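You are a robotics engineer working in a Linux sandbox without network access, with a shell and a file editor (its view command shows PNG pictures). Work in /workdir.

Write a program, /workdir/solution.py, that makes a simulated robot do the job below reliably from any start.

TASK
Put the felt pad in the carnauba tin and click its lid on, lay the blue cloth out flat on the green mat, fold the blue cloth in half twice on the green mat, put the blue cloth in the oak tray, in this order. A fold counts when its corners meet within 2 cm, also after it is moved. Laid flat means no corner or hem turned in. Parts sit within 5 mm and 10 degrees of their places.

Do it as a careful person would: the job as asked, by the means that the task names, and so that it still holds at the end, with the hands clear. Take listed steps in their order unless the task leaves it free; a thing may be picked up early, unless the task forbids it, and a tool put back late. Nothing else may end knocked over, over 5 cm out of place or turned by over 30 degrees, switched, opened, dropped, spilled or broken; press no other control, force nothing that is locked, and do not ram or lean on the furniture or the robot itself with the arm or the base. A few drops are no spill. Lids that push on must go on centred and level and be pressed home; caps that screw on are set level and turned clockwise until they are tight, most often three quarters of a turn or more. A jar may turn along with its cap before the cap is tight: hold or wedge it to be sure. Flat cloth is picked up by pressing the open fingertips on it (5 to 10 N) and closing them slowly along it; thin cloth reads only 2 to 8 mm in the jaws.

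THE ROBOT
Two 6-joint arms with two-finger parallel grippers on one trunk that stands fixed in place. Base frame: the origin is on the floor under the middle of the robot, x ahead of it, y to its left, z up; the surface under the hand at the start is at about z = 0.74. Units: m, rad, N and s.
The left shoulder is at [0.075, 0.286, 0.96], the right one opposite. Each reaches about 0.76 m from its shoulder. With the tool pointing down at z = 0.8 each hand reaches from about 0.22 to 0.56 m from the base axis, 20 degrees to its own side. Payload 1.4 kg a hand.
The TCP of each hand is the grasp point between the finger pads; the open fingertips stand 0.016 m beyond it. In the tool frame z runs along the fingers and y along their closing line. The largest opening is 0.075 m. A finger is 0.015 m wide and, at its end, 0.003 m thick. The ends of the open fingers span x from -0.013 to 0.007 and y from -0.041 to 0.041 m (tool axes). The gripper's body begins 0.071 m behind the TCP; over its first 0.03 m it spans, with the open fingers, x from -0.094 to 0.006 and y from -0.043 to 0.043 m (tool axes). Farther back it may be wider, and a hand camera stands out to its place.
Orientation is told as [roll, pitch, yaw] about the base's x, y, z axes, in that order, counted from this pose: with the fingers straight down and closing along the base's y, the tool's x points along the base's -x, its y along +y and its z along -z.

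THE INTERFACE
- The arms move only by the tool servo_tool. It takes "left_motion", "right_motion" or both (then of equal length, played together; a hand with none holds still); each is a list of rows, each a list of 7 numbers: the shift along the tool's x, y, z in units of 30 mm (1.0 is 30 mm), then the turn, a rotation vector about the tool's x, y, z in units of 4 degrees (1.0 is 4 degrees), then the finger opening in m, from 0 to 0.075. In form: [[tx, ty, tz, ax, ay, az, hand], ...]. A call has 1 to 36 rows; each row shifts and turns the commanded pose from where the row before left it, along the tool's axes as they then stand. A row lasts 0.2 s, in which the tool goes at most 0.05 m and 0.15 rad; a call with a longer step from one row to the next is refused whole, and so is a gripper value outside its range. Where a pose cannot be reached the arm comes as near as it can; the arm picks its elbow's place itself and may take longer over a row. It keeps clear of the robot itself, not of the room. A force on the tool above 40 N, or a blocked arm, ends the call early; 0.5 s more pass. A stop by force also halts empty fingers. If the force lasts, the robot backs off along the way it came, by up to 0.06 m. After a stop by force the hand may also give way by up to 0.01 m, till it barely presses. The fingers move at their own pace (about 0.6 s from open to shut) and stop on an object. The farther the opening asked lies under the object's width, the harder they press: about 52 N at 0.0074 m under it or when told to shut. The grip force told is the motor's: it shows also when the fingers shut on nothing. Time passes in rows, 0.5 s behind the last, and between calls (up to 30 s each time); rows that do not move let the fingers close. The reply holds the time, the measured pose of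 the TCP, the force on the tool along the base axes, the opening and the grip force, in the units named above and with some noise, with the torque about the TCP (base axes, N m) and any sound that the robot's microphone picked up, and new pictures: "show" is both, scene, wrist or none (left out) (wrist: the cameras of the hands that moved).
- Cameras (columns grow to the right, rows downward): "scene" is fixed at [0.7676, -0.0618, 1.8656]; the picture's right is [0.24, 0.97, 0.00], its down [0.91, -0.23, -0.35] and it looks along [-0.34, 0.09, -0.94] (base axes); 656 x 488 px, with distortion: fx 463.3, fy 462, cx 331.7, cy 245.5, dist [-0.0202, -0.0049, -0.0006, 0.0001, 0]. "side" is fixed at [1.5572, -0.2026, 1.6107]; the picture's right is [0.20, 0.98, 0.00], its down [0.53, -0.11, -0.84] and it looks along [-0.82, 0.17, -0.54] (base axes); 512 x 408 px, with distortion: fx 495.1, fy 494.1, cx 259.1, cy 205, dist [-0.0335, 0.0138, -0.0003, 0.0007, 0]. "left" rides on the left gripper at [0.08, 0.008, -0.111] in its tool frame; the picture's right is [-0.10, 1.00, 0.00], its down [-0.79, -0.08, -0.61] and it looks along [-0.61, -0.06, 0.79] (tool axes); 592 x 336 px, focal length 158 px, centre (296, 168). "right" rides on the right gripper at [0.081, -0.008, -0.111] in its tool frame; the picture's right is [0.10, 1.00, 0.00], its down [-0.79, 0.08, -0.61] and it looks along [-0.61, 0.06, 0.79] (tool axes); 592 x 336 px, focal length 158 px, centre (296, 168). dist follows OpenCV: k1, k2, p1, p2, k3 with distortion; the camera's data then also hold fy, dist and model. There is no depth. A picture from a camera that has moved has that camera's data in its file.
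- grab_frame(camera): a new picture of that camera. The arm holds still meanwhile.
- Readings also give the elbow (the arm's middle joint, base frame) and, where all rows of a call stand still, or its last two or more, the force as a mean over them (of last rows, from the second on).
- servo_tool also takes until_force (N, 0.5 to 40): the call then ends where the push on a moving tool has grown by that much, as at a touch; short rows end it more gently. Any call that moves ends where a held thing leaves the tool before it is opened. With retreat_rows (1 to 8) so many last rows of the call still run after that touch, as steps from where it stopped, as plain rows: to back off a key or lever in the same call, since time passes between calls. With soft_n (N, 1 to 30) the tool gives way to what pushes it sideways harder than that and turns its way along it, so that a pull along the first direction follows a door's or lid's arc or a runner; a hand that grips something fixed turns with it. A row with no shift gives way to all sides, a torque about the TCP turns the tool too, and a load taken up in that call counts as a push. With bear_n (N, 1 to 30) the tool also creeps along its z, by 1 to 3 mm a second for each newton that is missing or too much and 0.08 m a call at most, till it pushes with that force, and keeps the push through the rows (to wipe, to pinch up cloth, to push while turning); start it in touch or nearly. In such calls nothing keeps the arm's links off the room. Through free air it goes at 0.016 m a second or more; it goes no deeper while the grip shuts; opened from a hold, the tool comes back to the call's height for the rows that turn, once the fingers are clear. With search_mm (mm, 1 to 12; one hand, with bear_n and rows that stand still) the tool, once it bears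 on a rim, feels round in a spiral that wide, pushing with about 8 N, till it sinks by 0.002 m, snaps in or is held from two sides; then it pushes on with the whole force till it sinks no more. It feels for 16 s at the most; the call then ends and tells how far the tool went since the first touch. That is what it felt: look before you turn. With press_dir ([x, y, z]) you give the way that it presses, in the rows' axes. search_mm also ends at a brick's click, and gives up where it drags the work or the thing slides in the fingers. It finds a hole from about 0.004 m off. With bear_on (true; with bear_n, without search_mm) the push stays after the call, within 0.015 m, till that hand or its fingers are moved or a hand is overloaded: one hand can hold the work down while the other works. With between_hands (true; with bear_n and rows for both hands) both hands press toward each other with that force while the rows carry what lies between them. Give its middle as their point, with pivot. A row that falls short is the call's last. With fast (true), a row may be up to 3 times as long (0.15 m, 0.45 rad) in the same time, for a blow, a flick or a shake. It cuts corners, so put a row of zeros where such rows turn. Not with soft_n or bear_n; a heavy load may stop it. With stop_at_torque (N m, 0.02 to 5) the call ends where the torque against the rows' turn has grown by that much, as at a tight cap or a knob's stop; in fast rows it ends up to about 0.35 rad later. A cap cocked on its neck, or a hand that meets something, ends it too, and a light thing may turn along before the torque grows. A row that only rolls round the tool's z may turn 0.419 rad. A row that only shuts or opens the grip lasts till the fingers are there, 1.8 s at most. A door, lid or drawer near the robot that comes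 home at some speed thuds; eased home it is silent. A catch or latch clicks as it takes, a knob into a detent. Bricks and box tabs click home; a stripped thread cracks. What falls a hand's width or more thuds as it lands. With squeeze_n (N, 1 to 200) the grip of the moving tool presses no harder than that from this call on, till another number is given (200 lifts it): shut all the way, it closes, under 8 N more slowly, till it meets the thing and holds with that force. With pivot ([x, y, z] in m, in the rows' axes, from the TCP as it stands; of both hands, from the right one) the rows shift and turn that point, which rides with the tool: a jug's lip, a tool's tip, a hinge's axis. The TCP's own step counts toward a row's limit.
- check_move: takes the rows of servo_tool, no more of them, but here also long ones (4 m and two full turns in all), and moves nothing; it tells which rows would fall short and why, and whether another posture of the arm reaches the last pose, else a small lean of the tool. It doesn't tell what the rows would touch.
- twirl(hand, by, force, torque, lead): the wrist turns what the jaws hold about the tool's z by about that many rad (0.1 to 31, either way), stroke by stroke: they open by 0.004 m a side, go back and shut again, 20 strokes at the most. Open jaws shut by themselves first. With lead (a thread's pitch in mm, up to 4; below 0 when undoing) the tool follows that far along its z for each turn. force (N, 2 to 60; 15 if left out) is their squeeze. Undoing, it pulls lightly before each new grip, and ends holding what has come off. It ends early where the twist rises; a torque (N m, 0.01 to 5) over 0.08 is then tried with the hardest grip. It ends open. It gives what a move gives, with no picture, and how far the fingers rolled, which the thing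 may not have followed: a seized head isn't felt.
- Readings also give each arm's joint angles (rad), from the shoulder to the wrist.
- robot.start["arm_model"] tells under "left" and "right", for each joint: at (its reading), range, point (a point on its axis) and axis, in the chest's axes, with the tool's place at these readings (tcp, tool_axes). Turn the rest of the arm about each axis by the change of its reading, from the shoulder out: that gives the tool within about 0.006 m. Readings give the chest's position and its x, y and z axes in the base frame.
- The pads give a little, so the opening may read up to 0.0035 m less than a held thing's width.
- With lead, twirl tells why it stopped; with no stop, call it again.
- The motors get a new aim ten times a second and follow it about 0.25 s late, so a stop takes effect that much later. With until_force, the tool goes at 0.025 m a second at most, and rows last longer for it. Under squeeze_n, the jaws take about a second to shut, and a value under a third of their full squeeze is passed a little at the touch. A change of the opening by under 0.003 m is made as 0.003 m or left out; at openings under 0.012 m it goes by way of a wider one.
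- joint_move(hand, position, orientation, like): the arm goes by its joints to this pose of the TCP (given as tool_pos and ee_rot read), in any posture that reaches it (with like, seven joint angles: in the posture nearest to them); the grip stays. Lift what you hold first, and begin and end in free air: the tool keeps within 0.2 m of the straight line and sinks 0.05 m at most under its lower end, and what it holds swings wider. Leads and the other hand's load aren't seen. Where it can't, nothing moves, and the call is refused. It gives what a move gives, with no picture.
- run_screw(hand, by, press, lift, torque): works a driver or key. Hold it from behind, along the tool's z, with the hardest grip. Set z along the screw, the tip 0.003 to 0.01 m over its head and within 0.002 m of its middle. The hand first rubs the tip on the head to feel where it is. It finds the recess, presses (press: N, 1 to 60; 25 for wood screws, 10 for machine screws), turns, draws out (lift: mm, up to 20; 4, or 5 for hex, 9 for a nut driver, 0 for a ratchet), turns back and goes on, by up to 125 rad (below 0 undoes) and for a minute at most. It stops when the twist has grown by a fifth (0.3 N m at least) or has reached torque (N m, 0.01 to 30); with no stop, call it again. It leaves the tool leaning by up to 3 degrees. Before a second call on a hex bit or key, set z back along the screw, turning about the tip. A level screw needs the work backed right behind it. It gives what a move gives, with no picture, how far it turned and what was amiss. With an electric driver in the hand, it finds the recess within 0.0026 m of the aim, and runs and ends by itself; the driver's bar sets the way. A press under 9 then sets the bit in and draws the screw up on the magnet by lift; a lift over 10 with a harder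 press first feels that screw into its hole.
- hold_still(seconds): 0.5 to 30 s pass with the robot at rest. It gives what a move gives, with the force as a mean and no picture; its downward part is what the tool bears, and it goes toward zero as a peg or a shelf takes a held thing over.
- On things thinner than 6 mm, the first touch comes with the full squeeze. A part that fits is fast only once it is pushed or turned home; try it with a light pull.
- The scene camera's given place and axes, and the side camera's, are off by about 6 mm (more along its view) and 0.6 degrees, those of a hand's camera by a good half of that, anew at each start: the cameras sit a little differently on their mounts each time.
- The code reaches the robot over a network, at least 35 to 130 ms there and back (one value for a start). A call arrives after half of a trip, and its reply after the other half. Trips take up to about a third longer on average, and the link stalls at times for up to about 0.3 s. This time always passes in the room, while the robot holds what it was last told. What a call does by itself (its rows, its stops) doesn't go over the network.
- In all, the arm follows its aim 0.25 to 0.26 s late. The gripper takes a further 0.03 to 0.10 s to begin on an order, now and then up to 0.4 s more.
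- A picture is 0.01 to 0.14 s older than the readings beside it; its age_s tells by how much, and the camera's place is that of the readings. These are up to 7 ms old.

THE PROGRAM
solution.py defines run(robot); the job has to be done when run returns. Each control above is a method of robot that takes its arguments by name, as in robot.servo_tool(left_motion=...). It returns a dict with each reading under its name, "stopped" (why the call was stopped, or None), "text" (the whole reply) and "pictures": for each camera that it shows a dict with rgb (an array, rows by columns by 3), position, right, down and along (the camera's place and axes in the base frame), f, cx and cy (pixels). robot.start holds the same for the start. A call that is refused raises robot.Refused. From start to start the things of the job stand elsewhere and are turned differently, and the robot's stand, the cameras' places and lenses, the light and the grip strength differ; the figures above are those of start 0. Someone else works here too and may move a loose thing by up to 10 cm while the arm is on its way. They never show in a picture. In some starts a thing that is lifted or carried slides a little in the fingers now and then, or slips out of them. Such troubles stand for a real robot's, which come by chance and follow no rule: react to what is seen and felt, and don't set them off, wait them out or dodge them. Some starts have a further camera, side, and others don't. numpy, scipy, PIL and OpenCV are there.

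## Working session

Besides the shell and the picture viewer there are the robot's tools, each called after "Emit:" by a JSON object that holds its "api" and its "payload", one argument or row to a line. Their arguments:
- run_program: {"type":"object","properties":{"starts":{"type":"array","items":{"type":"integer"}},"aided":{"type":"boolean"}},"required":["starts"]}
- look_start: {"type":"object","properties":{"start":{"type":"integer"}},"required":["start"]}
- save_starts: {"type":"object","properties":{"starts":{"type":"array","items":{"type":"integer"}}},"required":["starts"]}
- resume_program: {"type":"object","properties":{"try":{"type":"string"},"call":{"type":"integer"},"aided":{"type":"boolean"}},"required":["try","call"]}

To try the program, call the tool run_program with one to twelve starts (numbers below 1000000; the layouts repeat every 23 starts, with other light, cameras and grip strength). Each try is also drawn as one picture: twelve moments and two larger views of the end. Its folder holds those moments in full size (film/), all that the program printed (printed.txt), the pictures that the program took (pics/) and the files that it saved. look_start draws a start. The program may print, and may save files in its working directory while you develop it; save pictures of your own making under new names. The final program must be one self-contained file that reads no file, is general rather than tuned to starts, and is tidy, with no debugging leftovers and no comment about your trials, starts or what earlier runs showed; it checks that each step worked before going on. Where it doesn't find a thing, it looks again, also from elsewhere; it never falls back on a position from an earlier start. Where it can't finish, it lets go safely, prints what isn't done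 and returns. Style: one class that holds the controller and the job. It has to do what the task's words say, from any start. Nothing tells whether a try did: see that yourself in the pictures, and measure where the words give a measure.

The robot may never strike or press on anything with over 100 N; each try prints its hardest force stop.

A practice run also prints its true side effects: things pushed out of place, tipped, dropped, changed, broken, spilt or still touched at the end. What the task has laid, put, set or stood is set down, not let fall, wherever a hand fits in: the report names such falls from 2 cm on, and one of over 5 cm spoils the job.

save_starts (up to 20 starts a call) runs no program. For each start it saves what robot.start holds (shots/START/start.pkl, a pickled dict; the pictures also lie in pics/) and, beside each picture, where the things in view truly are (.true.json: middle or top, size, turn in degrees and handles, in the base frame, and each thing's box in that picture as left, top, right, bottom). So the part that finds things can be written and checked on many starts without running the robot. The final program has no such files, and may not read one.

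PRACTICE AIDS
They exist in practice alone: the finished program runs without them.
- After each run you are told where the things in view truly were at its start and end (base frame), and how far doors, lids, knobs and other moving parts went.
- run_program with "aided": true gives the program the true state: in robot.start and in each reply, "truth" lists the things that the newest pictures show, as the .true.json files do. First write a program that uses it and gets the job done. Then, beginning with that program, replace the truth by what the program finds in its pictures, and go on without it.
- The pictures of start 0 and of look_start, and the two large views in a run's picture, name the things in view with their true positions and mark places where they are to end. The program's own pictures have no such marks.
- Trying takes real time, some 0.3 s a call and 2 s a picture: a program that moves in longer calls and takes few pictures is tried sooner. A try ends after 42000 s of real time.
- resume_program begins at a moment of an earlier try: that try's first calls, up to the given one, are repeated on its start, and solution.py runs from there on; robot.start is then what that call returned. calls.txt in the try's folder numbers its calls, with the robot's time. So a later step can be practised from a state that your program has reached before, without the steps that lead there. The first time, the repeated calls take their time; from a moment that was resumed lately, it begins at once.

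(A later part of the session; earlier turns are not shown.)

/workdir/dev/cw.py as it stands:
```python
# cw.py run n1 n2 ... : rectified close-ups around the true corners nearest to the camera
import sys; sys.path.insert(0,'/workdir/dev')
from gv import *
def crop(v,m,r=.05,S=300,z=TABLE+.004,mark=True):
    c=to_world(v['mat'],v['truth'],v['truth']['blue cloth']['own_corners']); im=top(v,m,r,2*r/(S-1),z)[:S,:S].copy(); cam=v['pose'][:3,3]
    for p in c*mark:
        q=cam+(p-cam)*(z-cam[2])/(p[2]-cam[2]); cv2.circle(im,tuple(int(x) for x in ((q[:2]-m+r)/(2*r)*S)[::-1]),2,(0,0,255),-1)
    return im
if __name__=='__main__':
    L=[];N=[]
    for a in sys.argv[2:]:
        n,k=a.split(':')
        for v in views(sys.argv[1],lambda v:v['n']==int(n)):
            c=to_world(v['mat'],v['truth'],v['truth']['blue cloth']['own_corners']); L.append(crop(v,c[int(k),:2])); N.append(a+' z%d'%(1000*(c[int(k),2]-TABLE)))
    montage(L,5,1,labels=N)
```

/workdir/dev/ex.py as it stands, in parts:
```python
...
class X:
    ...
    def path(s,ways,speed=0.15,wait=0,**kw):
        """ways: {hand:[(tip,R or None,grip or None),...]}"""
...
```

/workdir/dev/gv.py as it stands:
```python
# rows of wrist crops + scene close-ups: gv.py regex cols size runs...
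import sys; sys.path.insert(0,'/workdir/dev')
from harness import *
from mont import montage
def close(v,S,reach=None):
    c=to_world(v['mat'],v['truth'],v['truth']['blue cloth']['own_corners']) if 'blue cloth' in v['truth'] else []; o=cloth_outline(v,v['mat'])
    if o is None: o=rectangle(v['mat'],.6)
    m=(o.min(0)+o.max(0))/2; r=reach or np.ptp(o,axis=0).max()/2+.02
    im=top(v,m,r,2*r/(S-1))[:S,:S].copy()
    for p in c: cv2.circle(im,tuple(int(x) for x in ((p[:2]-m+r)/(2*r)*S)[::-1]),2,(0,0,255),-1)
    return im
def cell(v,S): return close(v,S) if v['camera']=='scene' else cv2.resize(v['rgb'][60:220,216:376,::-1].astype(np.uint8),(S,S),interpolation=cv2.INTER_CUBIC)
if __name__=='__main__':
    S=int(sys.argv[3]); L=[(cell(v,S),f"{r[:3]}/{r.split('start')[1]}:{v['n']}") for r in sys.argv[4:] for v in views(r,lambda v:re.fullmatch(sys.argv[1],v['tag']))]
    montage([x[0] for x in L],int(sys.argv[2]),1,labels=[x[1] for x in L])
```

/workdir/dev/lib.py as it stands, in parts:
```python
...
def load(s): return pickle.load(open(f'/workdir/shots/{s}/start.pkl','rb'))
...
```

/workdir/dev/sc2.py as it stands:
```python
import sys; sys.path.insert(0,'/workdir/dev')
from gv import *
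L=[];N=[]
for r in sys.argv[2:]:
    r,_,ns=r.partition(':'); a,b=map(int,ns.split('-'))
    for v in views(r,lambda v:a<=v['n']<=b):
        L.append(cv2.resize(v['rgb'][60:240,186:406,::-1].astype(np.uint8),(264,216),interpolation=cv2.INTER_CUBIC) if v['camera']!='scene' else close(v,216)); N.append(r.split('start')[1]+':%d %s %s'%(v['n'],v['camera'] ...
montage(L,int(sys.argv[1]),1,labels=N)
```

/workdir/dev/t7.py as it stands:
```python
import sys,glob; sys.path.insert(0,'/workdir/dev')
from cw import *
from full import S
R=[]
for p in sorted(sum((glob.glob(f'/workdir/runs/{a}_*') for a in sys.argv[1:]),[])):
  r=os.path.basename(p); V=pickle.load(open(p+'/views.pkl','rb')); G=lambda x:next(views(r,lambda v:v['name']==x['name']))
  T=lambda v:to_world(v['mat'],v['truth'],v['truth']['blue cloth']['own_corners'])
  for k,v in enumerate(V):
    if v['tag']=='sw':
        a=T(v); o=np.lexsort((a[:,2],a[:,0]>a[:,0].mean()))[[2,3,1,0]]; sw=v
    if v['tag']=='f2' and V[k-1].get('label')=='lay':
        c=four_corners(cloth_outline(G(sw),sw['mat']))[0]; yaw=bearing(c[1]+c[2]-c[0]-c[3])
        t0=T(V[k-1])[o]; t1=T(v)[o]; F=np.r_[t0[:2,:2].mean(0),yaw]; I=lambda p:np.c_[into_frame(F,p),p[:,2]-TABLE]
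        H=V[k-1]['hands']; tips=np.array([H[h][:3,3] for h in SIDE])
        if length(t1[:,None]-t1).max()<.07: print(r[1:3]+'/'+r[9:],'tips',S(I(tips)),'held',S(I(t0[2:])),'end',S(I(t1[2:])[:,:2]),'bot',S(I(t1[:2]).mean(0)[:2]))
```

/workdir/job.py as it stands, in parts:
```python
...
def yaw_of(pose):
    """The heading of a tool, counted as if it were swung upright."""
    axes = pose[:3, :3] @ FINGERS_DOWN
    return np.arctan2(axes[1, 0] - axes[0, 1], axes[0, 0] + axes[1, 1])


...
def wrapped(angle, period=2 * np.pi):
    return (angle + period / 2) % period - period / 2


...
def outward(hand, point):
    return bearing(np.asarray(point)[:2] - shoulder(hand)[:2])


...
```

View /workdir/view/m.png

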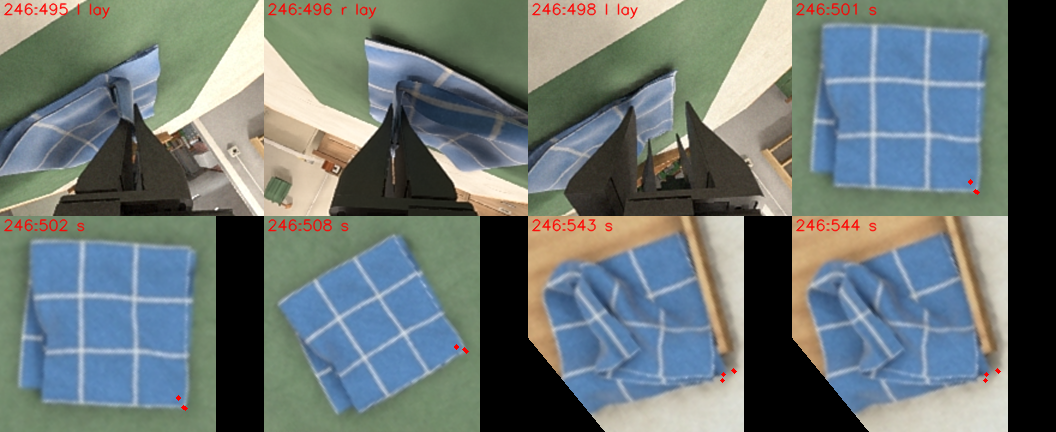

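```bash
cd /workdir && sed -n '/def plan_bench/,$p' src/60_tray.py; sed -n '/^def level_at/,$p;/^def beyond_tray/,/^$/p' src/40_tray_vision.py | head -40
```

```text
    def plan_bench(self):
        """Chooses where the tray stands during the work, and over which corner of its well the cloth will come."""
        reach = from_frame(self.tray, list(product((-TRAY_OUTER, TRAY_LEDGE), (-TRAY_OUTER, TRAY_OUTER))))
        away = min(0, self.spot[1] - CLOTH / 2 - 0.045 - reach[:, 1].max())
        plans = []
        for corner, hindrance in ((-1, 0.6), (1, 0.15), (3, 0.0), (5, 0.0)):
            way = self.tray[2] + corner * np.pi / 4
            start = self.tray[0] + RUN_UP * np.cos(way)
            ahead = np.clip(start, max(self.mat[0] - 0.12, 0.35), 0.6) - start
            plans.append((abs(wrapped(way - np.pi / 2)) + hindrance + 4 * abs(ahead), ahead, corner * np.pi / 4))
        _, ahead, self.entry = min(plans)
        to_bench_edge = min(0, self.mat[0] - MAT / 2 - 0.015 - reach[:, 0].min())
        return self.tray + [max(ahead, to_bench_edge), away, 0]

    # ------------------------------------------------------------ pad, tin and lid

    def spy(self, view, thing, near, reach):
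        """The middle of the top of pad or lid, if it shows near a place."""
        for within in (reach, 0.02):
            on_tin = thing is LID and length(near - self.tin) < 0.02
            level = SEAT if on_tin else level_at(self.tray, near)
            near = find_round(view, thing, near, within, level, thing.look)
            if near is None:
                return None
        return at_height(near, level + thing.height)

    def seek(self, thing):
        middle = from_frame(self.tray, [0.07, 0])
        for view in self.views_of(middle, 0.16):
            top = self.spy(view, thing, middle, 0.3)
            if top is not None:
                return top
        raise RuntimeError(f"the {thing.name} was not found")

    def views_of_tin(self):
        for height in (0.035, 0.06):
            above = self.reaching("right", at_height(self.tin, RIM + height), 0.2)
            if above is None:
                raise RuntimeError("the tin is out of reach")
            self.travel({"right": above}, height=above[2, 3], opening=OPEN, rest=1)
            yield self.look("right")

    def seek_tin(self):
        """Finds the open tin on the tray's ledge, and measures its place from close by."""
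        ledge = from_frame(self.tray, [(TRAY_OUTER + TRAY_LEDGE) / 2, 0])
        for view in self.views_of(ledge, 0.16):
            self.tin = find_round(view, TIN, ledge, 0.12, LEDGE_TOP, TIN.look)
            for close in () if self.tin is None else self.views_of_tin():
                place = find_round(close, TIN, self.tin, 0.03, LEDGE_TOP, TIN.look)
                if place is not None:
                    self.tin = place
                    return
        raise RuntimeError("the tin was not found")

    def grip_round(self, top, opening):
        """The pose at a round thing's top that keeps the fingers off tin and walls, with a lean that suits the tin."""
        def cramped(twist):
            fingers = rectangle(np.r_[top[:2], outward("right", top) + twist], (0.024, opening + 0.01))
            walls = abs(abs(into_frame(self.tray, fingers)).max(axis=1) - TRAY_WALL) - 0.005
            return 0.002 * abs(twist) - min(walls.min(), length(fingers - self.tin).min() - 0.034, 0.006)

        twists = sorted(np.arange(-1.5, 1.6, 0.25), key=cramped)
        for twist_at_tin, twist, lean in product((0, -0.4, -0.8, 0.8), twists, np.arange(0.1, 0.8, 0.04)):
            grip = leaning(top, outward("right", top) + twist, lean)
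            at_tin = leaning(at_height(self.tin, SEAT), outward("right", self.tin) + twist_at_tin, lean)
            if all(self.can_reach("right", shifted(pose, up * UP)) for pose in (grip, at_tin) for up in (-0.02, 0.05)):
                return grip, at_tin
        raise RuntimeError("a part lies out of reach")

    def fetch(self, thing):
        """Picks pad or lid up once it stays where it was seen; the pose that holds it on the tin's seat, or None."""
        top, opening = self.seek(thing), 2 * thing.radius + 0.016
        for _ in range(5):
            grip, at_tin = self.grip_round(top, opening)
            self.travel({"right": shifted(grip, 0.012 * UP)}, height=TRAY_TOP + 0.045, opening=opening, rest=2)
            seen, top = top, self.spy(self.look("right"), thing, top[:2], 0.12)
            if top is None:
                top = self.seek(thing)
            elif length(top - seen) < 0.008:
                break
        else:
            return None
        self.settle({"right": placed(grip, top + 0.005 * UP)})
        self.settle({"right": placed(grip, top - thing.bite * UP)}, tries=2)
        self.go("right", None, opening=0.0, squeeze_n=thing.squeeze)
        depth = top[2] - self.tip("right")[2]
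        if self.holds(thing):
            self.go("right", placed(grip, at_height(top, max(top[2], TRAY_TOP + thing.height))), speed=0.1)
        if self.holds(thing):
            return shifted(at_tin, (thing.height - depth) * UP)
        self.let_go("right", opening=opening)
        return None

    def holds(self, thing):
        return -0.011 < self.width("right") - 2 * thing.radius < 0.005

    def bring(self, thing, seated):
        """Carries pad or lid over the tin; the seated pose, corrected for how it sits in the fingers, or None."""
        above = shifted(seated, 0.02 * UP)
        self.go("right", shifted(above, at_height(0.06 * unit(self.tip("right")[:2] - self.tin), 0)), above,
                speed=0.1, rest=1)
        view = self.look("right")
        tip = self.tip("right")
        middle = find_round(view, thing, tip, thing.radius / 2, tip[2] + SEAT - seated[2, 3], "felt", "metal")
        if not self.holds(thing):
            self.let_go("right", opening=OPEN)
            return None
        return seated if middle is None else shifted(seated, at_height(tip[:2] - middle, 0))

    def release_pad(self, seated):
        """Feels for the tin's mouth with the pad, and lets go as low as the fingers can still open over the rim."""
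        for miss in FEELING:
            at_rim = placed(seated, at_height(from_frame(np.r_[seated[:2, 3], yaw_of(seated)], 1.5 * miss), RIM))
            self.settle({"right": shifted(at_rim, 0.016 * UP)}, within=0.001)
            self.settle({"right": shifted(at_rim, 0.005 * UP)}, tries=2)
            if self.tip("right")[2] < RIM + 0.009:
                break
        for height in (0.009, 0.013, 0.017):
            self.go("right", None, opening=0.048)
            if self.width("right") > 0.045:
                break
            self.go("right", None, opening=0.0)
            self.settle({"right": shifted(at_rim, height * UP)}, tries=2)
        self.withdraw("right")

    def pad_is_seated(self):
        return any(find_round(view, PAD, self.tin, 0.008, WAX, PAD.look) is not None for view in self.views_of_tin())

    def stroke_rim(self, angle):
        """Passes the shut fingers over the tin from one side, so that a pad that caught on its rim tips in."""
        over = self.nearest_to("right", leaning(at_height(self.tin, RIM + 0.007), outward("right", self.tin), 0.1))
        beside = shifted(over, at_height(0.055 * heading(yaw_of(over) + angle), 0))
        self.travel({"right": beside}, opening=0.0)
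        self.go("right", over, speed=0.04)

    def put_pad_in_tin(self):
        self.seek_tin()
        for _ in range(6):
            seated = self.fetch(PAD)
            seated = None if seated is None else self.bring(PAD, seated)
            if seated is not None:
                self.release_pad(seated)
            for angle in np.pi * np.array([0, 1, 0.5, -0.5, 0]):
                if self.pad_is_seated():
                    return
                if seated is not None:
                    self.stroke_rim(angle)
        raise RuntimeError("the pad would not go into the tin")

    def seat_lid(self, seated):
        """Hooks the tilted lid over the tin's near rim and rolls it level; tells whether it sank onto its seat."""
        yaw, middle = yaw_of(seated), at_height(self.tin, SEAT + LID.height / 2)

        def held(out, up, tilt=0.0):
            swing = tilted(pose_of(middle, np.eye(3)), yaw, tilt) @ shifted(seated, -middle)
            return shifted(swing, at_height(out * heading(yaw), up))

        self.go("right", held(-0.008, 0.027, 0.33))
        self.settle({"right": held(-0.008, 0.012, 0.33)})
        self.settle({"right": held(0.003, 0.011, 0.33)})
        self.go("right", held(0.008, 0.001), held(0.0, -0.005), rows=6, rest=1)
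        return self.tip("right")[2] < seated[2, 3] + 0.004

    def press_home(self):
        """Bears down harder and harder until a click is heard, then eases off."""
        pose = self.pose("right")
        for force in range(9, 46, 4):
            if self.clicked or not self.go("right", pushing("right", pose, -force * UP), rows=2):
                break
        self.go("right", pose, rows=3)

    def put_lid_on(self):
        for _ in range(5):
            seated, self.clicked = self.fetch(LID), False
            for miss in FEELING:
                aim = None if seated is None else self.bring(LID, seated)
                if aim is None:
                    break
                if self.seat_lid(shifted(aim, turn("z", yaw_of(aim)) @ at_height(miss, 0))) or self.clicked:
                    self.press_home()
                if self.clicked:
                    break
                self.go("right", shifted(aim, 0.03 * UP), speed=0.08)
            else:
                in_well = shifted(seated, at_height(self.tray[:2] - self.tin, TRAY_FLOOR - SEAT))
                self.travel({"right": self.nearest_to("right", in_well)}, height=RIM + 0.03, speed=0.1)
            self.let_go("right", opening=OPEN)
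            if self.clicked and any(self.spy(view, LID, self.tin, 0.02) is not None for view in self.views_of_tin()):
                return
        raise RuntimeError("the lid would not click on")

def beyond_tray(tray, places):
    """How far places lie outside of the tray."""
    along, across = np.moveaxis(into_frame(tray, places), -1, 0)
    return np.max([along - TRAY_LEDGE, -along - TRAY_OUTER, abs(across) - TRAY_OUTER], axis=0)

def level_at(tray, place):
    """The height of what a small thing stands on there."""
    if beyond_tray(tray, place) > 0:
        return TABLE
    return LEDGE_TOP if into_frame(tray, place)[0] > TRAY_OUTER else TRAY_FLOOR


def by_wall(tray, place):
    """Whether fingers at this place would meet the tray's walls or ledge."""
    return beyond_tray(tray, place) < 0.03 and abs(into_frame(tray, place)).max() > TRAY_INNER - 0.03


def find_tray(view, mat):
    """The tray's frame (the middle of its well, heading for its ledge); None unless most of it shows."""
    places, offset = grid(mat[:2] - [0, 0.15], 0.6, 0.004), (TRAY_LEDGE - TRAY_OUTER) / 2
    colour = from_above(view, "blue", places, LEDGE_TOP)
    wood = (colour < WOOD) & (into_frame(mat, places)[..., 0] > -MAT / 2 - 0.04)
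    gaps = ndimage.label(~morph(wood, cv2.MORPH_CLOSE, 2))[0]
    wood = morph((gaps == 0) | (np.bincount(gaps.ravel()) < 3000)[gaps], cv2.MORPH_OPEN, 3)
    votes, yaws, scores = np.where(wood, 0.5, -0.5) * np.isfinite(colour), np.radians(np.arange(0, 180, 6)), []
    for yaw in yaws:
        beyond = beyond_tray(np.r_[-offset * heading(yaw), yaw], grid([0, 0], 0.24, 0.004))
        inside, around = beyond < -0.004, abs(beyond - 0.02) < 0.014
        scores.append(matched(votes, inside / inside.sum() - around / around.sum()))
    if np.max(scores) < 0.6:
        return None
    best, row, column = np.unravel_index(np.argmax(scores), np.shape(scores))
    middle, yaws = places[row, column], yaws[best] + np.radians(np.arange(-7, 8))
    places, offsets, toward = grid(middle, 0.24, 0.002), grid([0, 0], 0.17, 0.002), view["pose"][:2, 3] - middle

    def square(yaw, size, facing):
        normals = yaw + np.round((bearing(offsets) - yaw) / (np.pi / 2)) * np.pi / 2
        weights = np.exp(-((length(offsets) * np.cos(bearing(offsets) - normals) - size) / 0.002) ** 2)
        return weights * (facing * heading(normals) @ toward >= 0), normals
```

```bash
cd /workdir && cat > dev/t3.py <<'E'
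from harness import *
import glob
def lean(p): return np.arccos(-p[2,2])
for p in sorted(glob.glob('/workdir/runs/20[14]_*')):
    run=os.path.basename(p); S=pickle.load(open(p+'/states.pkl','rb')); L=open(p+'/log.txt').read(); out=[]
    for m in re.finditer(r'#(\d+) [^\n]*\nOFF (w\d[^\n]*)',L):
        g=S[int(m[1])]['grips']['right']; out.append('%s lean%.2f tw%.1f %s'%(m[2],lean(g),wrapped(yaw_of(g)-outward('right',g[:3,3])),g[:2,3]))
    ls=sorted({round(lean(g),2) for s in S.values() for g in s['grips'].values() if g is not None})
    print(run,out,ls[-5:])
E
cd dev; python t3.py | sed 's/np.float64//g'
```

```text
201_start12 [] [(0.3), (0.45), (0.54), (0.58), (0.62)]
201_start15 [] [(0.5), (0.58), (0.62), (0.7), (0.78)]
201_start17 ['w1.8/3 lean0.30 tw-1.3 [ 0.414 -0.26 ]'] [(0.1), (0.3), (0.34), (0.45), (0.62)]
201_start18 ['w3.7/15 lean0.30 tw1.1 [ 0.561 -0.315]'] [(0.45), (0.46), (0.62), (0.74), (0.78)]
201_start2 [] [(0.46), (0.54), (0.62), (0.66), (0.78)]
201_start20 ['w3.1/8 lean0.30 tw-0.9 [ 0.457 -0.307]'] [(0.3), (0.38), (0.45), (0.62), (0.66)]
201_start21 ['w1.8/52 lean0.30 tw-1.5 [ 0.437 -0.184]'] [(0.26), (0.3), (0.45), (0.62), (0.74)]
201_start22 ['w4.0/19 lean0.30 tw1.1 [ 0.549 -0.177]'] [(0.38), (0.42), (0.45), (0.62), (0.74)]
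201_start4 [] [(0.62), (0.66), (0.7), (0.74), (0.78)]
201_start5 ['w3.1/11 lean0.30 tw-1.2 [ 0.429 -0.277]'] [(0.46), (0.62), (0.7), (0.74), (0.78)]
201_start7 ['w3.1/14 lean0.46 tw0.8 [ 0.545 -0.282]'] [(0.1), (0.14), (0.45), (0.46), (0.62)]
201_start9 ['w3.4/15 lean0.30 tw-1.7 [ 0.356 -0.296]'] [(0.62), (0.66), (0.7), (0.74), (0.78)]
204_start230 [] [(0.58), (0.66), (0.7), (0.74), (0.78)]
204_start231 [] [(0.46), (0.5), (0.7), (0.74), (0.78)]
204_start233 [] [(0.26), (0.45), (0.62), (0.66), (0.78)]
204_start235 ['w1.8/50 lean0.30 tw-1.2 [ 0.445 -0.274]'] [(0.34), (0.38), (0.42), (0.45), (0.62)]
204_start236 ['w3.1/12 lean0.38 tw0.5 [ 0.531 -0.177]'] [(0.3), (0.34), (0.38), (0.45), (0.62)]
204_start238 [] [(0.58), (0.62), (0.66), (0.74), (0.78)]
204_start240 ['w3.6/15 lean0.30 tw1.2 [ 0.453 -0.222]'] [(0.34), (0.38), (0.45), (0.62), (0.78)]
204_start241 ['w1.9/43 lean0.30 tw-1.6 [ 0.398 -0.146]'] [(0.42), (0.45), (0.58), (0.62), (0.74)]
204_start243 [] [(0.54), (0.58), (0.62), (0.74), (0.78)]
204_start244 ['w4.6/20 lean0.30 tw-1.2 [ 0.46  -0.237]'] [(0.34), (0.45), (0.46), (0.62), (0.74)]
204_start246 ['w2.2/0 lean1.10 tw1.1 [ 0.633 -0.249]', 'w2.2/0 lean1.10 tw1.1 [ 0.634 -0.244]', 'w2.6/7 lean1.02 tw1.0 [ 0.636 -0.237]'] [(0.66), (0.7), (0.78), (1.02), (1.1)]
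204_start249 [] [(0.26), (0.42), (0.46), (0.74), (0.78)]
```

```bash
cd /workdir && sed -i "s/t0=T(V\[k-1\])\[o\]/K=k-1-(V[k-1]['widths']['left']>.02); t0=T(V[K])[o]/; s/H=V\[k-1\]/H=V[K]/" dev/t7.py && python dev/t7.py 204; python dev/sc2.py 6 204_start240:198-259 204_start238:302-363
```

```text
04/233 tips [[-39,-17,21],[-37,-127,20]] held [[-39,6,30],[-41,11,28]] end [[-10,5],[-14,9]] bot [0,0]
04/235 tips [[-32,-21,22],[-37,-125,22]] held [[-37,4,32],[-33,12,22]] end [[3,0],[-3,4]] bot [6,0]
04/236 tips [[-32,-19,22],[-34,-131,19]] held [[-35,3,42],[-28,10,34]] end [[12,1],[2,7]] bot [0,1]
04/238 tips [[-37,-11,23],[-28,-123,20]] held [[-38,20,46],[-45,23,24]] end [[1,22],[-18,26]] bot [0,1]
04/240 tips [[-41,-20,24],[-31,-127,19]] held [[-31,11,30],[-44,14,21]] end [[30,-28],[16,-23]] bot [0,-1]
04/240 tips [[-38,-27,23],[-38,-126,21]] held [[-32,2,39],[-30,4,36]] end [[22,-15],[19,-11]] bot [9,-5]
04/241 tips [[-37,-20,23],[-29,-129,21]] held [[-37,1,32],[-39,2,35]] end [[-3,-8],[-2,-8]] bot [0,0]
04/243 tips [[-42,-17,20],[-44,-117,17]] held [[-47,6,38],[-37,16,29]] end [[4,-4],[-10,8]] bot [1,0]
04/244 tips [[-33,-24,19],[-25,-125,16]] held [[-32,2,38],[-30,5,31]] end [[13,1],[-1,5]] bot [1,0]
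04/244 tips [[-36,-20,22],[-37,-115,19]] held [[-31,9,38],[-41,11,33]] end [[0,8],[-3,8]] bot [0,1]
04/246 tips [[-37,-18,27],[-28,-118,23]] held [[-48,10,38],[-48,8,33]] end [[10,9],[9,7]] bot [0,1]
```

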